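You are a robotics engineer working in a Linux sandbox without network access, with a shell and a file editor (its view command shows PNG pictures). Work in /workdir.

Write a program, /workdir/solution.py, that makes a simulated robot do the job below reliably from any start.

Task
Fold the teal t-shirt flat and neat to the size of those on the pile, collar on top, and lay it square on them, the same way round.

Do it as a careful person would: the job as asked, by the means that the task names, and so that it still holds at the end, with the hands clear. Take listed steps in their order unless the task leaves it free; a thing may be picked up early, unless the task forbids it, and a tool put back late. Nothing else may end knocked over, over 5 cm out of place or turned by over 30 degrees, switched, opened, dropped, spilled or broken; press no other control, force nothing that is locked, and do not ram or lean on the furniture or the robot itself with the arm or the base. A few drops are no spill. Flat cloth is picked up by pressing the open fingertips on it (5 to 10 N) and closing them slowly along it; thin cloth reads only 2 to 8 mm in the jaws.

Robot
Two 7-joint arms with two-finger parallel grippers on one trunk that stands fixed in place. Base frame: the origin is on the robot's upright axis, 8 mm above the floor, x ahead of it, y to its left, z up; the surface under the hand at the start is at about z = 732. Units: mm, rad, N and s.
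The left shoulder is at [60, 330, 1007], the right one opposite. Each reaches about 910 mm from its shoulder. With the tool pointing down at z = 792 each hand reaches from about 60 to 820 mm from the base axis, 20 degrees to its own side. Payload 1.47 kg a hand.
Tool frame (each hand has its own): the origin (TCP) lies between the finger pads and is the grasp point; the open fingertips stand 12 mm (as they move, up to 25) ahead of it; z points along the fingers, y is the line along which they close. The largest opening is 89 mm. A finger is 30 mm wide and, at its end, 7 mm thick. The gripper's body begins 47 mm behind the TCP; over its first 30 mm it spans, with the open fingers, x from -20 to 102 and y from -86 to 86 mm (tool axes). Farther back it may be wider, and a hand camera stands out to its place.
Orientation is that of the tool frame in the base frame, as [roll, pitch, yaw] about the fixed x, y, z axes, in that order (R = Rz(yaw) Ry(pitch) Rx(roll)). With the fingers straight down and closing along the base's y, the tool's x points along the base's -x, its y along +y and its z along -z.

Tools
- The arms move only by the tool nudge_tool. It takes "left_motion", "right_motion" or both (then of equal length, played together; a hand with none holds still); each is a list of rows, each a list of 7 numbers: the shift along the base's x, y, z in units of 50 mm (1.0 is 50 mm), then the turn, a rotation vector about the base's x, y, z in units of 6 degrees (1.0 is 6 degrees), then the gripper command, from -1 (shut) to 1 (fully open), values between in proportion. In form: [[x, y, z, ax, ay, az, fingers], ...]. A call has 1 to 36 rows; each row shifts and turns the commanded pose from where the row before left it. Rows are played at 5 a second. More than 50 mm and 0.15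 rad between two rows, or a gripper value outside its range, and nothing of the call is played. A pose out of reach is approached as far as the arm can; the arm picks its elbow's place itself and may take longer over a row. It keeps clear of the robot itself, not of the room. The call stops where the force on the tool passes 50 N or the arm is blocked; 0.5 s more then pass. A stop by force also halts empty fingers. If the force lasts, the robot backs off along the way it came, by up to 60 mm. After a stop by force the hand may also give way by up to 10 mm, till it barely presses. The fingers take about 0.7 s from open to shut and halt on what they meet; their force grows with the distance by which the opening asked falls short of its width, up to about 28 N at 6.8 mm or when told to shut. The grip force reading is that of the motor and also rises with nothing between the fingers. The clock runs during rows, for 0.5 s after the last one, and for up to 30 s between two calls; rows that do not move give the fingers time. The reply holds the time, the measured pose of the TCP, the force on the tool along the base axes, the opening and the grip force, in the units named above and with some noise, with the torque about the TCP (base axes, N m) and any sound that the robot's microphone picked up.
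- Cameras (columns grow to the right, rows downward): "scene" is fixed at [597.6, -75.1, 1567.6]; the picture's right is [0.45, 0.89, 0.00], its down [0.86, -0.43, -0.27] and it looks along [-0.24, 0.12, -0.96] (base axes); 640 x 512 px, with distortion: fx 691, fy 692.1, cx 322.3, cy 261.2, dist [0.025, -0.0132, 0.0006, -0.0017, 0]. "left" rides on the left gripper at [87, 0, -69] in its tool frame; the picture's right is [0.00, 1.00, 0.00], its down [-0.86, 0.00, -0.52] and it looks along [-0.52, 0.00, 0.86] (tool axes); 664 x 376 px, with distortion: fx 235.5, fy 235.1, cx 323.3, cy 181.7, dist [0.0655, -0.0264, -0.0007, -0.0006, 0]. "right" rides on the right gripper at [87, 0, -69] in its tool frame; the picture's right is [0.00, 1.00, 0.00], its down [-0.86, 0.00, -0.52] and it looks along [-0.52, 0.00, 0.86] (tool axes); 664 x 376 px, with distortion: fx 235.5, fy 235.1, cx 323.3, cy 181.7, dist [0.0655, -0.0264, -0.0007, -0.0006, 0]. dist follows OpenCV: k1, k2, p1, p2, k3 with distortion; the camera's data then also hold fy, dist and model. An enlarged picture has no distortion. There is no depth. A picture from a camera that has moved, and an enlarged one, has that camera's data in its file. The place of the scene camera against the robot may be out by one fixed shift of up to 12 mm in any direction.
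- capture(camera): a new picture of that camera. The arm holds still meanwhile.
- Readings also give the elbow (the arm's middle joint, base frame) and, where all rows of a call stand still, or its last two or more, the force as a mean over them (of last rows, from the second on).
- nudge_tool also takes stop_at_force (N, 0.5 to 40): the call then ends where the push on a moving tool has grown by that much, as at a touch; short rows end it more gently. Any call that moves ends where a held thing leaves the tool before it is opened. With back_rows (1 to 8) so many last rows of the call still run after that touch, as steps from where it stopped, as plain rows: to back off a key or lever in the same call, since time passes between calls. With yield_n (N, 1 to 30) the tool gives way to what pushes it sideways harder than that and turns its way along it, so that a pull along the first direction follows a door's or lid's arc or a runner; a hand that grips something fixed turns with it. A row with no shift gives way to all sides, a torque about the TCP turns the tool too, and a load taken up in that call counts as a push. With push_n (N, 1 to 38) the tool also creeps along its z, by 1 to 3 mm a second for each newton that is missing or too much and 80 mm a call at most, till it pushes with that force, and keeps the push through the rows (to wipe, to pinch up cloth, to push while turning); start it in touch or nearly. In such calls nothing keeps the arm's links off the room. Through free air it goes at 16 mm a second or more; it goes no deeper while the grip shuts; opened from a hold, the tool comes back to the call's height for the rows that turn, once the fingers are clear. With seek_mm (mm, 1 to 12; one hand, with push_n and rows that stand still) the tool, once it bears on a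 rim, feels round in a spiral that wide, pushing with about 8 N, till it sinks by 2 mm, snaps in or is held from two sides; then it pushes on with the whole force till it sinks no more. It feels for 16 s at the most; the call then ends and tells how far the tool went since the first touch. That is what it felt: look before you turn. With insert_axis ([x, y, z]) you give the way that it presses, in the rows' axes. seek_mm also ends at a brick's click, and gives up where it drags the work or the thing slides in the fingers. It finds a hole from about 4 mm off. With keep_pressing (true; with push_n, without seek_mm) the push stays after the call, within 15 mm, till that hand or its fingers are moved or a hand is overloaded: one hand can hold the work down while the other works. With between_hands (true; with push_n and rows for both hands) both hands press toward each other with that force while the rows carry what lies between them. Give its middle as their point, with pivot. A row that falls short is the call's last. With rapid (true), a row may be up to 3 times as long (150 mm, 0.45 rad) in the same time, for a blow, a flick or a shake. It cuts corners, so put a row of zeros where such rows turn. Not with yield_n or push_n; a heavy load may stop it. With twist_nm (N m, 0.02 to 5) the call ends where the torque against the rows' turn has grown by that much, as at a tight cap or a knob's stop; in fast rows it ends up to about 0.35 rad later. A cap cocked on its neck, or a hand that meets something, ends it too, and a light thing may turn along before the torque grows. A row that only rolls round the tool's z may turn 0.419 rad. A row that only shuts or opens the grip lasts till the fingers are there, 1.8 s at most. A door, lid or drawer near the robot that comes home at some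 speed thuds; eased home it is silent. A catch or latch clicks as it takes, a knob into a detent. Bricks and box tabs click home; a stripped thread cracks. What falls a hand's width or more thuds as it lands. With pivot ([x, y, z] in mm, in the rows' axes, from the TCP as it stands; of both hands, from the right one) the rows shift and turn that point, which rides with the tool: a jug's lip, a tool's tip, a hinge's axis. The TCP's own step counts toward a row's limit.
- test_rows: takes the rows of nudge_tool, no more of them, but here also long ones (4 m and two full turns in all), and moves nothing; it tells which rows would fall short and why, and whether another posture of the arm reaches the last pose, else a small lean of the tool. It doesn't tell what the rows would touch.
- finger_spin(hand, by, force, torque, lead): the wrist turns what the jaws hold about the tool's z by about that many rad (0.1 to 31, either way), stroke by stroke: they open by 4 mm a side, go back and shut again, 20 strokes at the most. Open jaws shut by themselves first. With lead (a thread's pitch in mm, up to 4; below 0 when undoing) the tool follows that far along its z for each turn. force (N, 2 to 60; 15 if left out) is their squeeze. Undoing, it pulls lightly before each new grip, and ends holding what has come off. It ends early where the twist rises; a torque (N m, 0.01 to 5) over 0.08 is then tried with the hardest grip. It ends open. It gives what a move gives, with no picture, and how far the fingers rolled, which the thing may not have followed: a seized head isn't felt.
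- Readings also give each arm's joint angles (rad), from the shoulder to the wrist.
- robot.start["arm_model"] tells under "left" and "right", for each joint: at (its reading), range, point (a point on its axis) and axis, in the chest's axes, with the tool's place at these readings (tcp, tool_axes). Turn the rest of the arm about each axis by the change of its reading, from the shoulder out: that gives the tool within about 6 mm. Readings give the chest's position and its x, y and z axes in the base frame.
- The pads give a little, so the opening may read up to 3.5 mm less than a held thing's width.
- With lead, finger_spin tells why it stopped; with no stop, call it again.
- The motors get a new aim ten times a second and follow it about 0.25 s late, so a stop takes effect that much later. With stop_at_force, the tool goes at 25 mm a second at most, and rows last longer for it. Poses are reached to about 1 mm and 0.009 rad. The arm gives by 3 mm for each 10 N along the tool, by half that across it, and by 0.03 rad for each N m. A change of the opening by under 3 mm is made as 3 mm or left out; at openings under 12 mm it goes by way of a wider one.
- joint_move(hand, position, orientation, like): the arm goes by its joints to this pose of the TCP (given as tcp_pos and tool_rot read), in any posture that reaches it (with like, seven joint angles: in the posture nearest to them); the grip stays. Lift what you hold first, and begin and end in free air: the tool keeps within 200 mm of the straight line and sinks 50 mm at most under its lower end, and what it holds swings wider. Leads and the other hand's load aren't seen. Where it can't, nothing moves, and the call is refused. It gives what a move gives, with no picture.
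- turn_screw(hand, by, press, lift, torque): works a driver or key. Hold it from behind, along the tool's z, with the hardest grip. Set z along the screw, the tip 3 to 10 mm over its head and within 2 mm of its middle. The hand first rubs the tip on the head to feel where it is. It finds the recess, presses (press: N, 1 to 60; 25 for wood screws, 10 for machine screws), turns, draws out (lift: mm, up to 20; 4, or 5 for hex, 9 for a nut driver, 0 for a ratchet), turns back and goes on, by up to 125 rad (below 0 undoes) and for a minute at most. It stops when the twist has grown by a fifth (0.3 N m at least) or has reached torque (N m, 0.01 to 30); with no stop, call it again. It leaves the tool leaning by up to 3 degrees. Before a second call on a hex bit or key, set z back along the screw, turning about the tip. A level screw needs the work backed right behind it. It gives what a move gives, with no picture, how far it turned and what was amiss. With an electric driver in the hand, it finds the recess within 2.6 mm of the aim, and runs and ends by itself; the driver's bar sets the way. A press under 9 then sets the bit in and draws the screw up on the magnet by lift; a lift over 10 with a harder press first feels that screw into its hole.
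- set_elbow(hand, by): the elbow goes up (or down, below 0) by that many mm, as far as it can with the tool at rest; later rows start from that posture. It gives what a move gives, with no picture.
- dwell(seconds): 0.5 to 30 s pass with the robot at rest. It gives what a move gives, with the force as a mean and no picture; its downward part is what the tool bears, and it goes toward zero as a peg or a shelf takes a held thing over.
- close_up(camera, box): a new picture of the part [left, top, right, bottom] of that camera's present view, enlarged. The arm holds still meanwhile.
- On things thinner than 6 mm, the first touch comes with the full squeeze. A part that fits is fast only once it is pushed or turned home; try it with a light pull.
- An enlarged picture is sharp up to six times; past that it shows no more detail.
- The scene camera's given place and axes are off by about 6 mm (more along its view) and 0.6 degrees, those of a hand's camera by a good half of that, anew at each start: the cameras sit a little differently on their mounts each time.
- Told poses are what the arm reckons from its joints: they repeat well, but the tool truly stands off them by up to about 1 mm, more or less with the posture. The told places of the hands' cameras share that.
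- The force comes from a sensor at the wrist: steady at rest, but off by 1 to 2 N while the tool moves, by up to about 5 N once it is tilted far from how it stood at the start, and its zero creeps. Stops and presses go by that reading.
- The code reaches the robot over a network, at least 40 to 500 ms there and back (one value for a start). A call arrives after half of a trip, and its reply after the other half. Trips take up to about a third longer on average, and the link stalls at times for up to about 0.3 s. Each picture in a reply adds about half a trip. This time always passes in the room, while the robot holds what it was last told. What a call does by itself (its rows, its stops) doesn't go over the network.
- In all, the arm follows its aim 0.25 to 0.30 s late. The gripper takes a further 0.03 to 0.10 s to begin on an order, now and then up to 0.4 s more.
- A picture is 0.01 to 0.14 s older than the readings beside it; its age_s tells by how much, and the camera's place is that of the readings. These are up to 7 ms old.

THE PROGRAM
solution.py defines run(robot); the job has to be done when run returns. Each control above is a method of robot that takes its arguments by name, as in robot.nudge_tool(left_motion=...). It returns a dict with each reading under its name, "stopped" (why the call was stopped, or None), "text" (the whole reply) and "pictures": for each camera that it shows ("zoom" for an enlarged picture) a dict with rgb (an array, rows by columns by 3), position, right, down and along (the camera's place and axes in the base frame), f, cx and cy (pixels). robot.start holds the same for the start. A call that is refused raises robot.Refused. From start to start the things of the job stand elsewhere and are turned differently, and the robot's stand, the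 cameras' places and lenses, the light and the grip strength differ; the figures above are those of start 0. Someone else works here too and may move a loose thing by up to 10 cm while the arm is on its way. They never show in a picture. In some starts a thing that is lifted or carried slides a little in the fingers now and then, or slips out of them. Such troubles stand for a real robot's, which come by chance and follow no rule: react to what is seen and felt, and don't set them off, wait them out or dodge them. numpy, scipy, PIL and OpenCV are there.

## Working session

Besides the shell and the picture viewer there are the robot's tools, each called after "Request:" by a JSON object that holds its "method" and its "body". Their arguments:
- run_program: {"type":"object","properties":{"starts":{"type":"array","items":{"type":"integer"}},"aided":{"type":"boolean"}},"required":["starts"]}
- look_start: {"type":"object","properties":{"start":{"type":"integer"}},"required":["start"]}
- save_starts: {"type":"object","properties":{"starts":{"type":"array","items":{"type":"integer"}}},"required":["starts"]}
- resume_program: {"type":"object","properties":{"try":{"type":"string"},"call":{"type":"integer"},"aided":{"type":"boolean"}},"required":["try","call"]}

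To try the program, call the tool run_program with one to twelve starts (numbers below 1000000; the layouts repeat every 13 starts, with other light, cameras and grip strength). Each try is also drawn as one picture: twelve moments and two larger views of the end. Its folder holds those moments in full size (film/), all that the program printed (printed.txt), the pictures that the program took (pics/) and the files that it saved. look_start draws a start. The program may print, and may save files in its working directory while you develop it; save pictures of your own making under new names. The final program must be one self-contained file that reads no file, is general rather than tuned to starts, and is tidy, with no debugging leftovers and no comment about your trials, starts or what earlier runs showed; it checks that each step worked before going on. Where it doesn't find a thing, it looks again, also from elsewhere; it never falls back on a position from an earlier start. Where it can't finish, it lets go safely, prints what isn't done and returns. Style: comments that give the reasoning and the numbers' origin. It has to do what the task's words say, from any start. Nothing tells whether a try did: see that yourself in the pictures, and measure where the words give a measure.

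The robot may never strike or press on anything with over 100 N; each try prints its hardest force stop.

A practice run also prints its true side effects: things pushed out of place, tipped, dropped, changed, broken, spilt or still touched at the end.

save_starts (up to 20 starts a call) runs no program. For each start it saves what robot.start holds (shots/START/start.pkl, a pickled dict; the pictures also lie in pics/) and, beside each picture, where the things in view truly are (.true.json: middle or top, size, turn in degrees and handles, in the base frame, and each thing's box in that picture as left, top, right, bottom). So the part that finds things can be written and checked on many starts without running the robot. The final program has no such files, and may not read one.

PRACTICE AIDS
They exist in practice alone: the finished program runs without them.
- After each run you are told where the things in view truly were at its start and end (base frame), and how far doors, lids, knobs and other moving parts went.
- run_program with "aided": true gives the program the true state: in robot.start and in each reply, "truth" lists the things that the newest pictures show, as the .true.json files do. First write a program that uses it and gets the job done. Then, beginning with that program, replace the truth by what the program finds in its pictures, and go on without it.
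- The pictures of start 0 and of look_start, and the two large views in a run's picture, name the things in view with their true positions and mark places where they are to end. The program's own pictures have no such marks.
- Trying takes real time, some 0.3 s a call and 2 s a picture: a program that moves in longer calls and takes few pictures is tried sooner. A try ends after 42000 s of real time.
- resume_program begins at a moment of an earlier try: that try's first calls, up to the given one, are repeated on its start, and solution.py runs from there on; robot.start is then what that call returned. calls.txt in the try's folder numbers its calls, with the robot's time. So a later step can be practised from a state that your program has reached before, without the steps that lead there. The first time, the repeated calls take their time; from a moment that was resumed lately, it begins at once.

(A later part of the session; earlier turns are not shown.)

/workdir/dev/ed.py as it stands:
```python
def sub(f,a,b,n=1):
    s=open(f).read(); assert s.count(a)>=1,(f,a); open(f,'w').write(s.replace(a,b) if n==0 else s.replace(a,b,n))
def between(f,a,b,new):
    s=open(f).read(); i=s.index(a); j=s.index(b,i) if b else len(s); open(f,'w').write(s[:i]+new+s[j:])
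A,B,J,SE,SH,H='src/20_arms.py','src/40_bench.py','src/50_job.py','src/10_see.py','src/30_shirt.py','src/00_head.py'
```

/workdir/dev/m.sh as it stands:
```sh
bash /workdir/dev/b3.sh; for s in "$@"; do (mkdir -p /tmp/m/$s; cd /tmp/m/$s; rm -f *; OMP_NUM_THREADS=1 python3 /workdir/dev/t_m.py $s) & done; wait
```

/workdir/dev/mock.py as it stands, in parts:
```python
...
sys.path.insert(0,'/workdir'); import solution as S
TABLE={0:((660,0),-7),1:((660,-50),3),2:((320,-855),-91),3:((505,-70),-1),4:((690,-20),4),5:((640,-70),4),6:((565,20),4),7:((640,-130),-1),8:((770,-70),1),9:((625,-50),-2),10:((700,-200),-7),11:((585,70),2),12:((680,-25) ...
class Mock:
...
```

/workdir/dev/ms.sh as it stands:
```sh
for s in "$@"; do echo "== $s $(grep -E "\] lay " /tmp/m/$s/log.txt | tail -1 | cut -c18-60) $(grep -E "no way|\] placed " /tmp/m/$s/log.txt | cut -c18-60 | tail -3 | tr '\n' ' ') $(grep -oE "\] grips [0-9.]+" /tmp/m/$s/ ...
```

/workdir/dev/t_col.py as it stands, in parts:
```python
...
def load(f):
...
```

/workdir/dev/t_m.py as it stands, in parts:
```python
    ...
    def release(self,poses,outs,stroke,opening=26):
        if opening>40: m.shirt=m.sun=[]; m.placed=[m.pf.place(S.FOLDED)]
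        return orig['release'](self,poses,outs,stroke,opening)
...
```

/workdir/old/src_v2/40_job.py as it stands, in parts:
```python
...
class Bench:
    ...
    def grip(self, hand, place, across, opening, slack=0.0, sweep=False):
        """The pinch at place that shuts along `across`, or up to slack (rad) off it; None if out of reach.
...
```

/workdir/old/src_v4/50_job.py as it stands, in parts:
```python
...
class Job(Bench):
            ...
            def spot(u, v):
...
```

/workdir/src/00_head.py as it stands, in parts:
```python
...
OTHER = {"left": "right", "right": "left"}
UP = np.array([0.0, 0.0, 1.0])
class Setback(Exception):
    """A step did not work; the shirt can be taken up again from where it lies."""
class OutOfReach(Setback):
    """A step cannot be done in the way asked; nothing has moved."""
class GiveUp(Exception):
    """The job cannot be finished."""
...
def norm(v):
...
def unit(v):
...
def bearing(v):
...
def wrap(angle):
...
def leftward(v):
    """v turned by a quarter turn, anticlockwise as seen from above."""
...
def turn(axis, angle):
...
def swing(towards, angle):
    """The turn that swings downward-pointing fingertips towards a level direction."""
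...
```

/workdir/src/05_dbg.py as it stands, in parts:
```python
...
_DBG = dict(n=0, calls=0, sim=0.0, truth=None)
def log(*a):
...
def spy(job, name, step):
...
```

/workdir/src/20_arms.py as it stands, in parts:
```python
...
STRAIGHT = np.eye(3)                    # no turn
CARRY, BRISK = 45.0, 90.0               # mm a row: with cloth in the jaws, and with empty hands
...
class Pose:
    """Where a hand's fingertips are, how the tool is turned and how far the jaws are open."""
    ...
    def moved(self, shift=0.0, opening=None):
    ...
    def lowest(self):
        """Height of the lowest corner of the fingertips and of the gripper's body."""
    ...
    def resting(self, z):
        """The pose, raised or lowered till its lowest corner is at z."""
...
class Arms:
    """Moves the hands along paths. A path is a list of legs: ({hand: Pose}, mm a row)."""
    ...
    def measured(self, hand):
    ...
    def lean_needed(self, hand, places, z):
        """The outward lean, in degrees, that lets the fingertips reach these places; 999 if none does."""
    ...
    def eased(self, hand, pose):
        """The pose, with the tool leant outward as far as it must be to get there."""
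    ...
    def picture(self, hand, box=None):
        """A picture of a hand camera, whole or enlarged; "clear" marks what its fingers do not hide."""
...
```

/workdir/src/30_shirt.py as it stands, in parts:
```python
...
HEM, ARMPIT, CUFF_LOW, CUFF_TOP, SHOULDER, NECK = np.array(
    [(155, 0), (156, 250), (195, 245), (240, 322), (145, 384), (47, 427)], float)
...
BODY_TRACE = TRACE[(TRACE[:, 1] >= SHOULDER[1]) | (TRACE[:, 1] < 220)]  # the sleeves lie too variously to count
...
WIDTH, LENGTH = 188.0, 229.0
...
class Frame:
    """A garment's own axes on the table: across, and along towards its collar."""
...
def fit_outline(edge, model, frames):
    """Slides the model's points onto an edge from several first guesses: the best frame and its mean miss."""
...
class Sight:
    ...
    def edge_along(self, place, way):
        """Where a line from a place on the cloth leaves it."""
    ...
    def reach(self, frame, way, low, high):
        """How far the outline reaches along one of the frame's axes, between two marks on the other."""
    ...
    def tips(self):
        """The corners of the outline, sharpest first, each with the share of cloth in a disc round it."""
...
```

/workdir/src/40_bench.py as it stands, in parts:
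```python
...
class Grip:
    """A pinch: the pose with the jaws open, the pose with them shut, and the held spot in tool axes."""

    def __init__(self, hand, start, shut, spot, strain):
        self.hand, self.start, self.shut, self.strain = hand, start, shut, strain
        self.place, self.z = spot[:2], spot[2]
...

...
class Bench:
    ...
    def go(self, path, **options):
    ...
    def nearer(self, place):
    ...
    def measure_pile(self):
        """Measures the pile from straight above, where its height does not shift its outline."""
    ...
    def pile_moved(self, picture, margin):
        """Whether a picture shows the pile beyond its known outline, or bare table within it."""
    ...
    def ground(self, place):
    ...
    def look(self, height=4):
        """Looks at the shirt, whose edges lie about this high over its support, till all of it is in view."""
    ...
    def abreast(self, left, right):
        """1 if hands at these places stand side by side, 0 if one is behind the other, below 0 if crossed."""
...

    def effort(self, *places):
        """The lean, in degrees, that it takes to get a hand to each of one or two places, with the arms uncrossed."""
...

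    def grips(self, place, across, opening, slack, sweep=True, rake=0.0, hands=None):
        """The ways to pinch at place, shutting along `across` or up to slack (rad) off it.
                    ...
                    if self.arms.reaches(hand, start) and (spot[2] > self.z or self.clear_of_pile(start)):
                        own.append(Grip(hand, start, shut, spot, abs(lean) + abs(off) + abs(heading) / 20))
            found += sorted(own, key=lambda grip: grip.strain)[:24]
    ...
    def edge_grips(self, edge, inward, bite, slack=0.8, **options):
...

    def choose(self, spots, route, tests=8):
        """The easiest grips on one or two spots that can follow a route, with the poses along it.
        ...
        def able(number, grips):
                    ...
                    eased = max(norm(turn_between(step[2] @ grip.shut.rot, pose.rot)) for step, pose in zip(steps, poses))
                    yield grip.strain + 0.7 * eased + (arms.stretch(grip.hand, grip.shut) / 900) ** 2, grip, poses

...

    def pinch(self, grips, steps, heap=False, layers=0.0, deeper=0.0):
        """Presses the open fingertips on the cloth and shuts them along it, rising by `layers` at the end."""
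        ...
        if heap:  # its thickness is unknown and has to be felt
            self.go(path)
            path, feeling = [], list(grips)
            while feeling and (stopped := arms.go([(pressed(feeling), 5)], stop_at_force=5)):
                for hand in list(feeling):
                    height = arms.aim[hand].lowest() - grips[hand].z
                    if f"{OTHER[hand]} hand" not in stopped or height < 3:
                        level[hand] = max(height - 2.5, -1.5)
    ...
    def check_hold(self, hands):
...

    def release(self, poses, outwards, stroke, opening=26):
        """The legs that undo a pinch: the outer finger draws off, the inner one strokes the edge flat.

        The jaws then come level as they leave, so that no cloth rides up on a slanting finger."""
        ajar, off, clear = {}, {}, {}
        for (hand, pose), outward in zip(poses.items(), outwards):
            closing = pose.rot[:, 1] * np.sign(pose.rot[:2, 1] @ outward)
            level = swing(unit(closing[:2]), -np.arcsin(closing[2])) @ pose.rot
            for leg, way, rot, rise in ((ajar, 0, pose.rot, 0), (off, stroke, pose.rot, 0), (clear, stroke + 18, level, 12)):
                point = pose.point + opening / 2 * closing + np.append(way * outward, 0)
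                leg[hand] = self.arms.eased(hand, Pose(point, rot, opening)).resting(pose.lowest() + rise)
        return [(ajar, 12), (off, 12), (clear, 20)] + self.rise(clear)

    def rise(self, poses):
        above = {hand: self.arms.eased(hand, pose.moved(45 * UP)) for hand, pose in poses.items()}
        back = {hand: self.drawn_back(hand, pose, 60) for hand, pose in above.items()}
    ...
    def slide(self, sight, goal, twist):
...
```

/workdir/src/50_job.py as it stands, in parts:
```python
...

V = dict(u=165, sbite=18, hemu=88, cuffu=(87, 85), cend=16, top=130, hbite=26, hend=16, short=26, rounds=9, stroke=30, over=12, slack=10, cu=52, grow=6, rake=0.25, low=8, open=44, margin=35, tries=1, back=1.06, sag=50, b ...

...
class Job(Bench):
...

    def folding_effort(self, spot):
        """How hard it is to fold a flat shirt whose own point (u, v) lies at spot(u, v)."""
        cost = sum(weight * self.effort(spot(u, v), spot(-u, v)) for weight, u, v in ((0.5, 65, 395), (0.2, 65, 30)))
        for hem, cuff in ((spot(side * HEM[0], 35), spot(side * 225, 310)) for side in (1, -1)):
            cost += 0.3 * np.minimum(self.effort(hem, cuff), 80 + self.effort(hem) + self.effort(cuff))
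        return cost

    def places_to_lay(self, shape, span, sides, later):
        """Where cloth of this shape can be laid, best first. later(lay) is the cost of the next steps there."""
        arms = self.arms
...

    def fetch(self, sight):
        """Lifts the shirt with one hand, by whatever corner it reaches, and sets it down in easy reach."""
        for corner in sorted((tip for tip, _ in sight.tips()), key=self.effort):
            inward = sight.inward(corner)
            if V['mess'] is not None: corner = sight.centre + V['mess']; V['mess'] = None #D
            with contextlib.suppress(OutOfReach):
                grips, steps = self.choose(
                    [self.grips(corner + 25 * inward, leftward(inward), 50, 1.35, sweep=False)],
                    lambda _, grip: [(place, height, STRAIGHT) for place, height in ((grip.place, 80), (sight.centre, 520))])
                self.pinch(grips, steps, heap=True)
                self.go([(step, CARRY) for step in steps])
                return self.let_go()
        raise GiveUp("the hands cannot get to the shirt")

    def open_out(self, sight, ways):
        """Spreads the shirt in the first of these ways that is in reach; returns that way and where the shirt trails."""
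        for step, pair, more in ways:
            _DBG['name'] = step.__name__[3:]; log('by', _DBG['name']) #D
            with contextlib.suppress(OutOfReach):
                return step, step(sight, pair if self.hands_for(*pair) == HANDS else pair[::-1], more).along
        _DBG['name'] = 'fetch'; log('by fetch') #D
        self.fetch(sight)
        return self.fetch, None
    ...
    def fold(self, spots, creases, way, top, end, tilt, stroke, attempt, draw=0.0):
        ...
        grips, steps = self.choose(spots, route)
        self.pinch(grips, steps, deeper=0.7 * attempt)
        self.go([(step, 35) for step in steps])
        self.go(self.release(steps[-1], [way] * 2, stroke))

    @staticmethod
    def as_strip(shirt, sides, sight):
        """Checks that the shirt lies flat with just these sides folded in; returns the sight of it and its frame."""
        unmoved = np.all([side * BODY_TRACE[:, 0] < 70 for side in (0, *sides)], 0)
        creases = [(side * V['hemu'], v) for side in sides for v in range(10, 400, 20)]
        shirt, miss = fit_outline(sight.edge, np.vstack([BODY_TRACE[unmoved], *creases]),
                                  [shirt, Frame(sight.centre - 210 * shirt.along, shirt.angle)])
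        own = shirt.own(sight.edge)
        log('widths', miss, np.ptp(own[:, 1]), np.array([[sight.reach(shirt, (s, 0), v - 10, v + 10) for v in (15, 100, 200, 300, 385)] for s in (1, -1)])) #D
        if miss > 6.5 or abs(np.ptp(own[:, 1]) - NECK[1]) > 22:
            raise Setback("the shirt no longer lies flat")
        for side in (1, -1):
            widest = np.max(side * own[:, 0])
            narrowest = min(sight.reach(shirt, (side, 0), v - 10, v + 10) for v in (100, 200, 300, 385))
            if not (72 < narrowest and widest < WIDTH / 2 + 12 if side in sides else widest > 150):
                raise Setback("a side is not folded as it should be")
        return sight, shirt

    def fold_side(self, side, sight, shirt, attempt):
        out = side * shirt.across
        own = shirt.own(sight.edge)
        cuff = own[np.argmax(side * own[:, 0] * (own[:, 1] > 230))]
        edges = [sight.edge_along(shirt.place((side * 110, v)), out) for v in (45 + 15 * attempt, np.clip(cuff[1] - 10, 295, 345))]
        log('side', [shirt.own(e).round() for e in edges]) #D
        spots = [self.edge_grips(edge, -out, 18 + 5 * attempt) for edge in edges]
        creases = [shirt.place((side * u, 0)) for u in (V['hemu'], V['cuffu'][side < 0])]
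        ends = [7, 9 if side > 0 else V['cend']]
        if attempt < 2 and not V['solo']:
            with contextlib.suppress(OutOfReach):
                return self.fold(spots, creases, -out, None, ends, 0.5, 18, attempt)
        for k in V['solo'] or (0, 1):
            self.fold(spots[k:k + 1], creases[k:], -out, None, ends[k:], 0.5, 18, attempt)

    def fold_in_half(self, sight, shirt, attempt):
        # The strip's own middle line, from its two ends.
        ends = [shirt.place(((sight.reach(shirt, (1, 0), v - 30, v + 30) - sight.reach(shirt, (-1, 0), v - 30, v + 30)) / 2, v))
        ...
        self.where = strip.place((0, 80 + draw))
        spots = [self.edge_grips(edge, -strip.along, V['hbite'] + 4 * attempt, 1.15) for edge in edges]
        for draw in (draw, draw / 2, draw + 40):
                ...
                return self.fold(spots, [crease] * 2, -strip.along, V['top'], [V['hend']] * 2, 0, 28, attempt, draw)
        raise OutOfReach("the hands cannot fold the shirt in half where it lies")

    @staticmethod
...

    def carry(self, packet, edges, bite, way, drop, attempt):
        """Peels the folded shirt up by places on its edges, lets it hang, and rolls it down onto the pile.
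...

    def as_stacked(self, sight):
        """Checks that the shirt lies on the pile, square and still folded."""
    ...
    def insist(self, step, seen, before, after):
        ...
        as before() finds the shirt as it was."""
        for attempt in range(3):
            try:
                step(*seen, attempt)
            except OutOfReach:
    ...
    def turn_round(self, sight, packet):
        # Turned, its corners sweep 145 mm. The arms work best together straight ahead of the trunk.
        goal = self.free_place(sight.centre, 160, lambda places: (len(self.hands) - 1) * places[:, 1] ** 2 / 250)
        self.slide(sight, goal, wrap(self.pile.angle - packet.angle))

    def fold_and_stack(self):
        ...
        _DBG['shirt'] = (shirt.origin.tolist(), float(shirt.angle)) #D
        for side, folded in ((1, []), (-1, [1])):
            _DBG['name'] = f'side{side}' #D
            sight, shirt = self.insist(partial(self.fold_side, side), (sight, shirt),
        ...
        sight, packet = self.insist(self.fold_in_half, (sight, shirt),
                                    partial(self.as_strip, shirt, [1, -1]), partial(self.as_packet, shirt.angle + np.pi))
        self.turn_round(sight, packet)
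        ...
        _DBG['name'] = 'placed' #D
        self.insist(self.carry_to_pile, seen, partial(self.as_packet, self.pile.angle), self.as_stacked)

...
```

View /workdir/view/o.png

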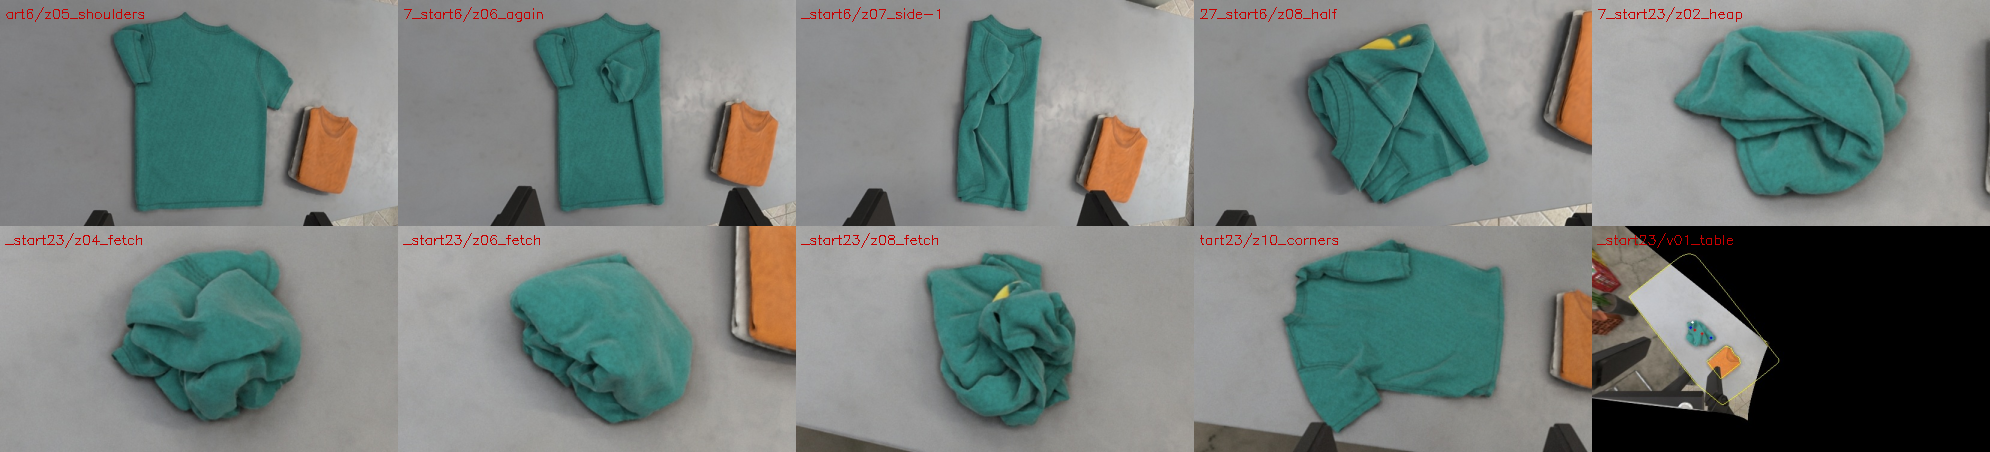

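```bash
cd /workdir
python3 - <<'E'
import sys; sys.path.insert(0,'dev')
from ed import *
between(B,"    def release(self","    def rise(self",'''    def release(self, poses, outwards, stroke, opening=26):
        """The legs that undo a pinch: the outer finger draws off, the inner one strokes the edge flat.

        The jaws then come level and open wider, so that no cloth goes up with them."""
        ajar, off, clear = {}, {}, {}
        for (hand, pose), outward in zip(poses.items(), outwards):
            closing = pose.rot[:, 1] * np.sign(pose.rot[:2, 1] @ outward)
            level = swing(unit(closing[:2]), -np.arcsin(closing[2])) @ pose.rot
            for leg, way, rot, jaws, rise in ((ajar, 0, pose.rot, opening, 0), (off, stroke, pose.rot, 44, 0),
                                              (clear, stroke + 12, level, 60, 14)):
                point = pose.point + jaws / 2 * closing + np.append(way * outward, 0)
                leg[hand] = self.arms.eased(hand, Pose(point, rot, jaws)).resting(pose.lowest() + rise)
        return [(ajar, 12), (off, 14), (clear, 22)] + self.rise(clear)

''')
sub(B,"def pinch(self, grips, steps, heap=False, layers=0.0, deeper=0.0):","def pinch(self, grips, steps, heap=False, layers=0.0, deeper=0.0, least=0.7):")
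sub(B,"""        self.go(path)
        self.check_hold(grips)
""","""        self.go(path)
        if min(arms.measured(hand).opening for hand in grips) < least:
            self.go(self.release({hand: arms.aim[hand].moved(5 * UP) for hand in grips},
                                 [-grip.closing for grip in grips.values()], 20 + 3 * layers))
            raise Setback("the jaws caught too little cloth")
""")
sub(B,"def __init__(self, hand, start, shut, spot, strain):\n        self.hand, self.start, self.shut, self.strain = hand, start, shut, strain","def __init__(self, hand, start, shut, closing, spot, strain):\n        self.hand, self.start, self.shut, self.closing, self.strain = hand, start, shut, closing, strain")
sub(B,"Grip(hand, start, shut, spot,","Grip(hand, start, shut, closing, spot,")
sub(B,"def choose(self, spots, route, tests=8):","def choose(self, spots, route, tests=8, steady=0.7):")
sub(B,"grip.strain + 0.7 * eased","grip.strain + steady * eased")
sub(J,"""        self.pinch(grips, steps, deeper=0.7 * attempt)
        self.go([(step, 35) for step in steps])
        self.go(self.release(steps[-1], [way] * 2, stroke))
""","""        self.pinch(grips, steps, deeper=0.5 * attempt, least=1.4)  # two layers read 2 mm; a single one slips out
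        self.go([(step, 35) for step in steps])
        self.go(self.release(steps[-1], [way] * 2, stroke))
""")
between(J,"    @staticmethod\n    def as_strip","    def fold_in_half",'''    @staticmethod
    def as_strip(shirt, touched, folded, sight):
        """Checks that the shirt lies flat with these sides folded in; returns the sight of it and its frame."""
        unmoved = np.all([side * BODY_TRACE[:, 0] < 70 for side in touched], 0)
        creases = [(side * V['hemu'], v) for side in folded for v in range(10, 400, 20)]
        shirt, miss = fit_outline(sight.edge, np.vstack([BODY_TRACE[unmoved], *creases]),
                                  [shirt, Frame(sight.centre - 210 * shirt.along, shirt.angle)])
        own = shirt.own(sight.edge)
        log('widths', miss, np.ptp(own[:, 1]), np.array([[sight.reach(shirt, (s, 0), v - 10, v + 10) for v in (15, 100, 200, 300, 385)] for s in (1, -1)])) #D
        if miss > 6.5 or abs(np.ptp(own[:, 1]) - NECK[1]) > 22:
            raise Setback("the shirt no longer lies flat")
        for side in touched:
            narrowest = min(sight.reach(shirt, (side, 0), v - 10, v + 10) for v in (100, 200, 300, 385))
            if narrowest < 72 or side in folded and np.max(side * own[:, 0]) > WIDTH / 2 + 12:
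                raise Setback("a side is not folded as it should be")
        return sight, shirt

    def fold_side(self, side, sight, shirt, attempt):
        """Folds in what still sticks out on one side: by cuff and hem at once, or else by the first of them."""
        out = side * shirt.across
        own = shirt.own(sight.edge)
        cuff = np.clip(own[np.argmax(side * own[:, 0] * (own[:, 1] > 230)), 1] - 10, *V['cuffv'])
        parts = []
        for v, u, end in ((cuff, V['cuffu'][side < 0], 9 if side > 0 else V['cend']), (45 + 8 * attempt, V['hemu'], 7)):
            edge = sight.edge_along(shirt.place((0, v)), out)
            log('side', shirt.own(edge).round()) #D
            if side * shirt.own(edge)[0] > u + 30:
                parts.append((self.edge_grips(edge, -out, 18 + 3 * attempt), shirt.place((side * u, 0)), end))
        for count in range(min(len(parts), 1 if V['solo'] or attempt > 1 else 2), 0, -1):
            spots, creases, ends = zip(*parts[:count])
            with contextlib.suppress(OutOfReach):
                return self.fold(spots, creases, -out, None, ends, 0.5, 15, attempt)
        raise OutOfReach("the hands cannot fold the side in as it lies")

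''')
between(J,"        spots = [self.edge_grips(edge, -strip.along, V['hbite']","        raise OutOfReach(\"the hands cannot fold the shirt in half",'''        spots = [self.edge_grips(edge, -strip.along, V['hbite'] + 3 * attempt, 1.15) for edge in edges]
        for pull in (draw, draw / 2, draw + 40) * (not V['half1']):
            with contextlib.suppress(OutOfReach):
                return self.fold(spots, [crease] * 2, -strip.along, V['top'], [V['hend']] * 2, 0, 28, attempt, pull)
        bite, top = V['half1'] or (35, 80)
        self.where = strip.place((0, 80))
        return self.fold([self.edge_grips(sight.edge_along(strip.place((0, 350)), strip.along), -strip.along, bite + 3 * attempt, 0.5)],
                         [crease], -strip.along, top, [V['hend']], 0.5, 35, attempt)
''')
sub(J,"        raise OutOfReach(\"the hands cannot fold the shirt in half where it lies\")\n","")
between(J,"    def carry(self, packet","    def as_stacked",'''    def carry(self, sight, packet, attempt):
        """Peels the folded shirt up by both sides, lets it hang and rolls it down onto the pile, fold first."""
        fold, collar = -sight.reach(packet, (0, -1), -60, 60), sight.reach(packet, (0, 1), -70, 70)
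        drop = 412 - (collar - fold) - V['margin']
        edges = [sight.edge_along(packet.place((0, fold + drop)), side * packet.across) for side in (1, -1)]
        packet = Frame(packet.place((packet.own(np.mean(edges, 0))[0], fold)), packet.angle)
        goal = Frame(self.pile.place((V['du'], (fold - collar) / 2 + 2)), self.pile.angle)
        twist, half, top = wrap(goal.angle - packet.angle), norm(edges[0] - edges[1]) / 2, self.pile_height
        log('packet', collar - fold, 2 * half, np.degrees(twist)) #D

        def route(_, grip):
            u = packet.own(grip.place)[0]
            u += np.sign(u) * V['grow']
            steps = [(packet.place((u, drop * np.cos(a) + 25 * np.sin(a))), grip.z - self.z + 10 + drop * np.sin(a), STRAIGHT) for a in (0.15, 0.6, 1.1)]
            for share in (0, 0.33, 0.66, 1):
                frame = Frame(packet.place((0, 20)) * (1 - share) + goal.place((0, -V['behind'])) * share, packet.angle + twist * share)
                steps.append((frame.place((u, 0)), drop + top + 35, turn(UP, twist * share)))
            return steps + [(goal.place((u, drop * np.cos(a) - V['behind'] * np.sin(a))), top + V['low'] + (drop - V['sag']) * np.sin(a), turn(UP, twist))
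                            for a in (1.57, 1.1, 0.7, 0.35, 0.12, 0)]

        for apart in range(2 * V['cu'] - 12 * min(attempt, 1), 120, 6):
            with contextlib.suppress(OutOfReach):
                grips, steps = self.choose([self.edge_grips(edge, -side * packet.across, half - apart / 2, 0.4, rake=V['rake'])
                                            for side, edge in zip((1, -1), edges)], route, steady=V['steady'])
                break
        else:
            raise OutOfReach("the two hands cannot carry the shirt to the pile")
        # All the layers keep the jaws over 6 mm apart. With under 5, the lower half is loose and would fall open.
        self.pinch(grips, steps, layers=3, deeper=0.5 * attempt, least=5.6 if attempt < 2 else 4)
        self.go([(step, 35) for step in steps[:7]])
        self.check_hold(grips)
        if attempt < 2 and self.pile_moved(self.arms.picture(self.nearer(goal.origin)), 12):
            self.go([(step, 30) for step in steps[5::-1]] + self.release(steps[0], [packet.across, -packet.across], V['stroke'], V['open']))
            self.measure_pile()
            raise Setback("the pile has been moved")
        self.go([(step, 30) for step in steps[7:]])
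        self.where = self.pile.origin
        self.go(self.release(steps[-1], [goal.across, -goal.across], V['stroke'], V['open']))

    def draw_onto_pile(self, sight, packet, attempt):
        """With one hand: takes the side next to the pile by its middle, and draws the shirt up over the pile's edge."""
        side = -np.sign(self.pile.own(sight.centre)[0])
        beside = self.pile.place((-side * (WIDTH + 90), -10))
        if not self.ground(sight.centre) and norm(sight.centre - beside) > 30:
            self.slide(sight, beside, wrap(self.pile.angle - packet.angle))
            sight, packet = self.as_packet(self.pile.angle, self.look(8))
        own = packet.own(sight.edge)
        packet = Frame(packet.place((own.min(0) + own.max(0)) / 2), packet.angle)
        edge = sight.edge_along(packet.place((0, V['ov'])), side * packet.across)
        twist, way = turn(UP, wrap(self.pile.angle - packet.angle)), -side * self.pile.own(packet.origin)[0]

        def route(_, grip):
            u, v = packet.own(grip.place)
            return [(grip.place, grip.z - self.z + 20, STRAIGHT)] + [
                (self.pile.place((u - side * back, v)), self.pile_height + height, twist) for back, height in V['drag'] if back < way]

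        grips, steps = self.choose([self.edge_grips(edge, -side * packet.across, V['obite'], 0.3, rake=V['rake'])], route)
        self.pinch(grips, steps, layers=3, deeper=0.5 * attempt, least=4)
        self.go([(step, V['dpace']) for step in steps[:-3]])
        self.check_hold(grips)
        spy(self, 'drag', steps[-4]) #D
        self.go([(step, 25) for step in steps[-3:]])
        self.where = self.pile.origin
        self.go(self.release(steps[-1], [side * self.pile.across], V['stroke'], V['open']))

    def stack(self, sight, packet, attempt):
        try:
            if V['one']: raise OutOfReach #D
            self.carry(sight, packet, attempt)
        except OutOfReach:
            if self.ground(sight.centre): raise #D
            self.draw_onto_pile(sight, packet, attempt)
        _DBG['name'] = 'placed' #D

''')
sub(J,"self.insist(self.carry_to_pile, seen","self.insist(self.stack, seen")
sub(J,"for attempt in range(3):\n            try:\n                step(","for attempt in range(4):\n            try:\n                step(")
between(J,"    def folding_effort","    def places_to_lay",'''    def folding_effort(self, spot):
        """How hard it is to fold a flat shirt whose own point (u, v) lies at spot(u, v). One hand does it less well."""
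        cost = np.minimum(0.5 * self.effort(spot(65, 395), spot(-65, 395)) + 0.2 * self.effort(spot(65, 30), spot(-65, 30)),
                          130 + 0.5 * self.effort(spot(0, 395)) + 0.5 * self.effort(spot(0, -20)))
        for hem, cuff in ((spot(side * HEM[0], 35), spot(side * 225, 310)) for side in (1, -1)):
            cost += 0.3 * np.minimum(self.effort(hem, cuff), 60 + self.effort(hem) + self.effort(cuff))
        return cost

''')
between(J,"    def fetch(self","    def open_out",'''    def fetch(self, sight):
        """Lifts the shirt with one hand, by whatever corner it reaches, and trails it out between the two hands."""
        far = OTHER[self.nearer(sight.centre)] if len(self.hands) == 2 else self.hands[0]
        start = self.free_place(sight.centre, 90, lambda places: 3 * self.strain(far, places)
                                + np.abs(norm(places - self.arms.shoulder[far][:2]) - 550) * 2)
        end = self.free_place(sight.centre, 130, lambda places: 5 * np.abs(norm(places - start) - 260)
                              + 3 * self.effort(*[places, 0 * places + start][:len(self.hands)]))
        log('fetch', start, end) #D
        for corner in sorted((tip for tip, _ in sight.tips()), key=self.effort) + [sight.edge[0]]:
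            inward = sight.inward(corner)
            if V['mess'] is not None: corner = sight.centre + V['mess']; V['mess'] = None; end = start #D
            with contextlib.suppress(OutOfReach):
                grips, steps = self.choose(
                    [self.grips(corner + 25 * inward, leftward(inward), 50, 1.35, sweep=False)],
                    lambda _, grip: [(place, height, STRAIGHT) for place, height in (
                        (grip.place, 80), (sight.centre, 520), (start, 520), (start, 400), (end, 30))])
                self.pinch(grips, steps, heap=True)
                self.where = (start + end) / 2
                return self.go([(step, CARRY) for step in steps] + self.release(steps[-1], [unit(end - start + 1)], 0))
        raise GiveUp("the hands cannot get to the shirt")

''')
between(B,"    def effort(self, *places)","    def grips(self",'''    def strain(self, hand, places):
        """The lean, in degrees, that a hand needs at these places, with extra for what makes a pinch unsure."""
        lean = self.arms.lean_needed(hand, places, self.z)
        nearness = 300 - norm(places - self.arms.shoulder[hand][:2])
        return lean + np.clip(6 * (lean - 34), 0, 300) + np.maximum(nearness, 0) / 2

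    def effort(self, *places):
        """The strain of getting a hand to each of one or two places, with the arms uncrossed."""
        efforts = []
        for hands in itertools.permutations(self.hands, len(places)):
            at = dict(zip(hands, places))
            crossed = len(at) == 2 and self.abreast(at["left"], at["right"]) < -0.6
            efforts.append(999 * crossed + sum(self.strain(hand, place) for hand, place in at.items()))
        return np.min(efforts, 0, initial=1999)

''')
sub(J,"oside=(1, -1), osag=(20, 5), solo=None","drag=((215, 40), (155, 45), (105, 65), (50, 80), (24, 55), (7, 25), (0, 8)), dpace=25, du=-2, steady=1.3, half1=None, cuffv=(295, 345), solo=None")
sub(J,"cuffu=(87, 85)","cuffu=(88, 86)")
E
bash dev/m.sh 0 3 8 10 23 12 22 2>&1 | tail; bash dev/ms.sh 0 3 8 10 23 12 22; V="dict(one=True,solo=True,half1=(35,80))" bash dev/m.sh 5 9 | tail;  bash dev/ms.sh 5 9; python3 -c "
import pickle; d=pickle.load(open('/workdir/runs/027_start23/s02.pkl','rb')); import cv2; print(cv2.minAreaRect(d['table']))"
```

```text
           ~~~~~~~~~~~~~~~~~~^^
  File "/workdir/solution.py", line 1592, in fold_and_stack
    sight, shirt = self.insist(partial(self.fold_side, side), (sight, shirt),
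                   ~~~~~~~~~~~^^^^^^^^^^^^^^^^^^^^^^^^^^^^^^^^^^^^^^^^^^^^^^^
                               partial(self.as_strip, shirt, folded), partial(self.as_strip, shirt, folded + [side]))
                               ^^^^^^^^^^^^^^^^^^^^^^^^^^^^^^^^^^^^^^^^^^^^^^^^^^^^^^^^^^^^^^^^^^^^^^^^^^^^^^^^^^^^^^
  File "/workdir/solution.py", line 1571, in insist
    return after(sight)
TypeError: Job.as_strip() missing 1 required positional argument: 'sight'
Not done: the shirt would not lie flat
== 0  lay [747, 59] 80.0 [-0.98  0.17] 294.17  0.8 1.38 1.13 1.19 
== 3  lay [616, -1] 90.0 [-1.  0.] 294.19  0.5 0.79 0.64 0.62 
== 8  lay [802, 92] 50.0 [-0.77  0.64] 294.19  1.49 1.98 2.38 1.62 
== 10  lay [792, -43] 90.0 [-1.  0.] 293.27  1.32 1.59 1.54 1.37 
== 23   0.78 0.78 0.78 0.78 0.78 0.78 0.78 0.78 0.78 
== 12  lay [749, 33] 90.0 [-1.  0.] 294.17  0.77 1.36 1.12 1.27 
== 22  lay [701, 10] 90.0 [-1.  0.] 294.19  2.18 1.12 0.84 1.06 
1620 solution.py
== 5  lay [706, 40] 90.0 [-1.  0.] 294.19  1.28 1.13 0.86 0.66 
== 9  lay [690, 28] 90.0 [-1.  0.] 296.1  0.87 1.07 0.85 0.6 
((718.281494140625, -478.5108642578125), (1207.6944580078125, 668.2068481445312), 38.22434616088867)Traceback (most recent call last):
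  File "/workdir/dev/t_m.py", line 23, in <module>
    J.spread,J.fold,J.release,J.slide=spread,fold,release,spin; S.V.update(eval(os.environ.get('V','{}'))); S.log('START',n); S._DBG['name']='heap'; S.run(m)
                                                                                                                                                     ~~~~~^^^
  File "/workdir/solution.py", line 1611, in run
    return job.fold_and_stack()
           ~~~~~~~~~~~~~~~~~~^^
  File "/workdir/solution.py", line 1592, in fold_and_stack
    sight, shirt = self.insist(partial(self.fold_side, side), (sight, shirt),
                   ~~~~~~~~~~~^^^^^^^^^^^^^^^^^^^^^^^^^^^^^^^^^^^^^^^^^^^^^^^
                               partial(self.as_strip, shirt, folded), partial(self.as_strip, shirt, folded + [side]))
                               ^^^^^^^^^^^^^^^^^^^^^^^^^^^^^^^^^^^^^^^^^^^^^^^^^^^^^^^^^^^^^^^^^^^^^^^^^^^^^^^^^^^^^^
  File "/workdir/solution.py", line 1571, in insist
    return after(sight)
TypeError: Job.as_strip() missing 1 required positional argument: 'sight'
Traceback (most recent call last):
  File "/workdir/dev/t_m.py", line 23, in <module>
    J.spread,J.fold,J.release,J.slide=spread,fold,release,spin; S.V.update(eval(os.environ.get('V','{}'))); S.log('START',n); S._DBG['name']='heap'; S.run(m)
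                                                                                                                                                     ~~~~~^^^
  File "/workdir/solution.py", line 1611, in run
    return job.fold_and_stack()
           ~~~~~~~~~~~~~~~~~~^^
  File "/workdir/solution.py", line 1592, in fold_and_stack
    sight, shirt = self.insist(partial(self.fold_side, side), (sight, shirt),
                   ~~~~~~~~~~~^^^^^^^^^^^^^^^^^^^^^^^^^^^^^^^^^^^^^^^^^^^^^^^
  File "/workdir/solution.py", line 1571, in insist
    return after(sight)
TypeError: Job.as_strip() missing 1 required positional argument: 'sight'
```

```bash
cd /workdir && python3 - <<'E'
import sys; sys.path.insert(0,'dev')
from ed import *
sub(J,"""        for side, folded in ((1, []), (-1, [1])):
""","""        for *folded, side in ((1,), (1, -1)):
            touched = partial(self.as_strip, shirt, folded + [side])
""")
sub(J,"partial(self.as_strip, shirt, folded), partial(self.as_strip, shirt, folded + [side]))","partial(touched, folded), partial(touched, folded + [side]))")
sub(J,"partial(self.as_strip, shirt, [1, -1])","partial(self.as_strip, shirt, (1, -1), (1, -1))")
sub('dev/mock.py',"13:((520,-290),-7)}","13:((520,-290),-7),23:((718,-478),-52),49:((718,-478),-52),22:((725,-52),-2),28:((640,-70),-1)}")
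sub('dev/t_m.py',"        if opening>40:","""        if stroke==0:
            e=list(poses.values())[0].point[:2]; m.shirt=[S.Frame(e,S.bearing(outs[0])).place([(0,20),(90,-200),(60,-300),(-70,-280),(-90,-150)])]
        if opening>40:""")
E
bash dev/m.sh 0 3 8 10 23 12 22 2>&1 | tail -4; bash dev/ms.sh 0 3 8 10 23 12 22; V="dict(one=True,solo=True,half1=(35,80))" bash dev/m.sh 5 9 2>&1| tail -4;  bash dev/ms.sh 5 9; grep -E "\] (lay|fetch|flat|by)" /tmp/m/23/log.txt | uniq | cut -c18-150 | head -30
```

```text
1621 solution.py
Not done: the hands cannot fold the side in as it lies
== 0  lay [747, 59] 80.0 [-0.98  0.17] 294.17 ] placed [-96, -118] [96, 114] 0.95  0.8 1.38 1.13 1.19 1.34 3.34 0.75 
== 3  lay [616, -1] 90.0 [-1.  0.] 294.19  placed [-96, -119] [96, 114] 0.95  0.5 0.79 0.64 0.62 0.62 1.11 0.79 
== 8  lay [802, 92] 50.0 [-0.77  0.64] 294.19  no way [5, 24] 0 0  placed [-96, -118] [96, 113] 0.96  1.49 1.98 2.38 1.62 1.6 3.52 1.67 
== 10  lay [792, -43] 90.0 [-1.  0.] 293.27  no way [48, 48] 0 0  no way [48, 48] 0 0 ] placed [-96, -119] [96, 113] 0.96  1.32 1.59 1.54 1.37 1.58 3.92 0.32 
== 23  lay [840, -276] 120.0 [-0.87 -0.5 ] 294.94  no way [0, 24] 0 0  no way [0] 0 0  0.78 2.06 2.97 3.7 
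== 12  lay [749, 33] 90.0 [-1.  0.] 294.17  placed [-96, -119] [96, 113] 0.96  0.77 1.36 1.12 1.27 1.11 3.12 1.03 
== 22  lay [791, 25] 90.0 [-1.  0.] 296.06  placed [-96, -118] [96, 113] 0.96  2.37 1.65 1.49 1.52 1.35 3.85 1.68 
1621 solution.py
== 5  lay [706, 40] 90.0 [-1.  0.] 294.19  placed [-96, -118] [96, 113] 0.96  1.28 1.13 0.86 0.66 0.48 1.08 0.2 
== 9  lay [690, 28] 90.0 [-1.  0.] 296.1 ] placed [-96, -118] [96, 113] 0.96  0.87 1.07 0.85 0.6 0.47 0.92 0.15 
 by corners
 lays [(84, 119, 1), (117, 130, -1), (126, 140, -1), (129, 110, 1), (147, 130, 1)]
 by corners
 lays [(84, 119, 1), (117, 130, -1), (126, 140, -1), (129, 110, 1), (147, 130, 1)]
 by corners
 lays [(84, 119, 1), (117, 130, -1), (126, 140, -1), (129, 110, 1), (147, 130, 1)]
 by corners
 lays [(84, 119, 1), (117, 130, -1), (126, 140, -1), (129, 110, 1), (147, 130, 1)]
 by corners
 lays [(84, 119, 1), (117, 130, -1), (126, 140, -1), (129, 110, 1), (147, 130, 1)]
 by corners
 lays [(84, 119, 1), (117, 130, -1), (126, 140, -1), (129, 110, 1), (147, 130, 1)]
 by fetch
 fetch [575, -271] [695, -501]
 by corners
 lays [(84, 119, 1), (117, 130, -1), (126, 140, -1), (129, 110, 1), (147, 130, 1)]
 lay [825, -276] 120.0 [-0.87 -0.5 ] 293.03
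 by corners
 lays [(174, 119, -1), (189, 130, -1), (225, 110, -1), (249, 140, -1), (469, 150, -1)]
 lay [495, -471] 120.0 [0.87 0.5 ] 266.5
 flat? 5.19 187.33 164.46 131116.0 -17.5
 by shoulders
 lays [(298, 119, 1), (317, 110, 1), (400, 130, 1), (539, 140, 1), (623, 100, 1)]
 lay [840, -276] 120.0 [-0.87 -0.5 ] 294.94
 flat? 0.88 237.63 204.19 143008.0 11.5
```

```bash
cd /workdir && python3 - <<'E'
import sys; sys.path.insert(0,'dev')
from ed import *
between(J,"        parts = []\n        for v, u, end","        raise OutOfReach(\"the hands cannot fold the side",'''        hem = 45 + 8 * attempt

        def part(v):
            u, end = (V['hemu'], 7) if v == hem else (V['cuffu'][side < 0], 9 if side > 0 else V['cend'])
            edge = sight.edge_along(shirt.place((0, v)), out)
            log('side', shirt.own(edge).round()) #D
            if side * shirt.own(edge)[0] < u + 30:
                raise OutOfReach("nothing sticks out there")
            return self.edge_grips(edge, -out, 18 + 3 * attempt), shirt.place((side * u, 0)), end

        for marks in [(cuff, hem)] * (attempt < 2 and not V['solo']) + [(V['solo'] or cuff,), (CUFF_LOW[1] + 20,), (CUFF_LOW[1] - 20,), (350,), (hem,)]:
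            with contextlib.suppress(OutOfReach):
                spots, creases, ends = zip(*map(part, marks))
                return self.fold(spots, creases, -out, None, ends, 0.5, 15, attempt)
''')
E
bash dev/m.sh 23 2>&1 | tail -4; bash dev/ms.sh 23; grep -E "\] (side|half|spin|grips)" /tmp/m/23/log.txt | cut -c18-150; cd /tmp && python3 - <<'E'
import sys; sys.path.insert(0,'/workdir/dev'); from mock import *
m=Mock(0); a=S.Arms(m)
for d in range(700,920,20): print(d,int(a.lean_needed('left',a.shoulder['left'][:2]+(d,0),735)),end='; ')
E
```

```text
1625 solution.py
== 23  lay [840, -276] 120.0 [-0.87 -0.5 ] 294.94  no way [24, 0] 0 0  no way [24, 0] 0 0 ] placed [-96, -119] [97, 113] 0.95  0.78 2.06 2.97 3.7 1.34 0.83 1.72 0.31 
 grips 0.78 [('right', -97, 0, 0)]
 grips 2.06 [('left', -29, 17, 41), ('right', -67, 0, 39)]
 grips 2.97 [('left', -101, 24, 26), ('right', -13, 0, 0)]
 grips 3.7 [('left', -29, 35, 47), ('right', -31, 36, 58)]
 side [234, 309]
 side [159, 45]
 side [234, 309]
 side [208, 265]
 grips 1.34 [('right', 29, 47, 54)]
 side [-234, 312]
 side [-157, 45]
 side [-234, 312]
 grips 0.83 [('right', 30, 6, 31)]
 half 425.75 0 [array([ 69., 419.]), array([-69., 418.])]
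 grips 1.72 [('right', -31, 41, 60)]
 spin right [599, -415] [805, -181] 1.0
 spin right [804, -181] [665, -470] 1.0
 grips 0.31 [('right', -52, 0, 14)]
700 0; 720 3; 740 7; 760 12; 780 17; 800 22; 820 28; 840 35; 860 45; 880 999; 900 999; 
```

```bash
cd /workdir && python3 - <<'E'
import sys; sys.path.insert(0,'dev')
from ed import *
sub(J,"""        goal = self.free_place(sight.centre, 160, lambda places: (len(self.hands) - 1) * places[:, 1] ** 2 / 250)
""","""        both = all(norm(self.pile.origin - shoulder[:2]) < 960 for shoulder in self.arms.shoulder.values())
        goal = self.free_place(sight.centre if both else self.beside_pile(sight), 160, lambda places: both * places[:, 1] ** 2 / 250)
""")
sub(J,"        beside = self.pile.place((-side * (WIDTH + 90), -10))\n","        beside = self.beside_pile(sight)\n")
sub(J,"    def draw_onto_pile(self","""    def beside_pile(self, sight):
        return self.pile.place((np.sign(self.pile.own(sight.centre)[0]) * (WIDTH + 90), -10))

    def draw_onto_pile(self""")
E
bash dev/m.sh 23 10 4 2>&1 | tail -4; bash dev/ms.sh 23 10 4; python3 -c "
import sys; sys.path.insert(0,'dev'); import variants
hi=((215,50),(160,65),(115,90),(60,100),(28,68),(8,30),(0,8))
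variants.add([5,9,6,4,1,49],[dict(one=True,solo=300),dict(one=True,solo=275,drag=hi),dict(half1=(35,70),solo=275),dict(half1=(35,110),solo=300),dict(solo=260,one=True,obite=55,dpace=40),dict(solo=280,ov=0,obite=50)])"
```

```text
1629 solution.py
== 23  lay [840, -276] 120.0 [-0.87 -0.5 ] 294.94  no way [24, 24] 0 0  no way [24, 24] 0 0  placed [-96, -119] [97, 113] 0.95  0.78 2.06 2.97 3.7 1.34 0.83 1.72 0.3 
== 10  lay [792, -43] 90.0 [-1.  0.] 293.27  no way [24, 48] 0 0  no way [24, 48] 0 0  placed [-96, -119] [96, 113] 0.96  1.32 1.59 1.54 1.37 1.58 3.92 0.31 
== 4  lay [761, 69] 90.0 [-1.  0.] 294.19  placed [-96, -119] [96, 113] 0.96  1.14 1.39 1.2 1.82 1.13 3.48 1.41 
```

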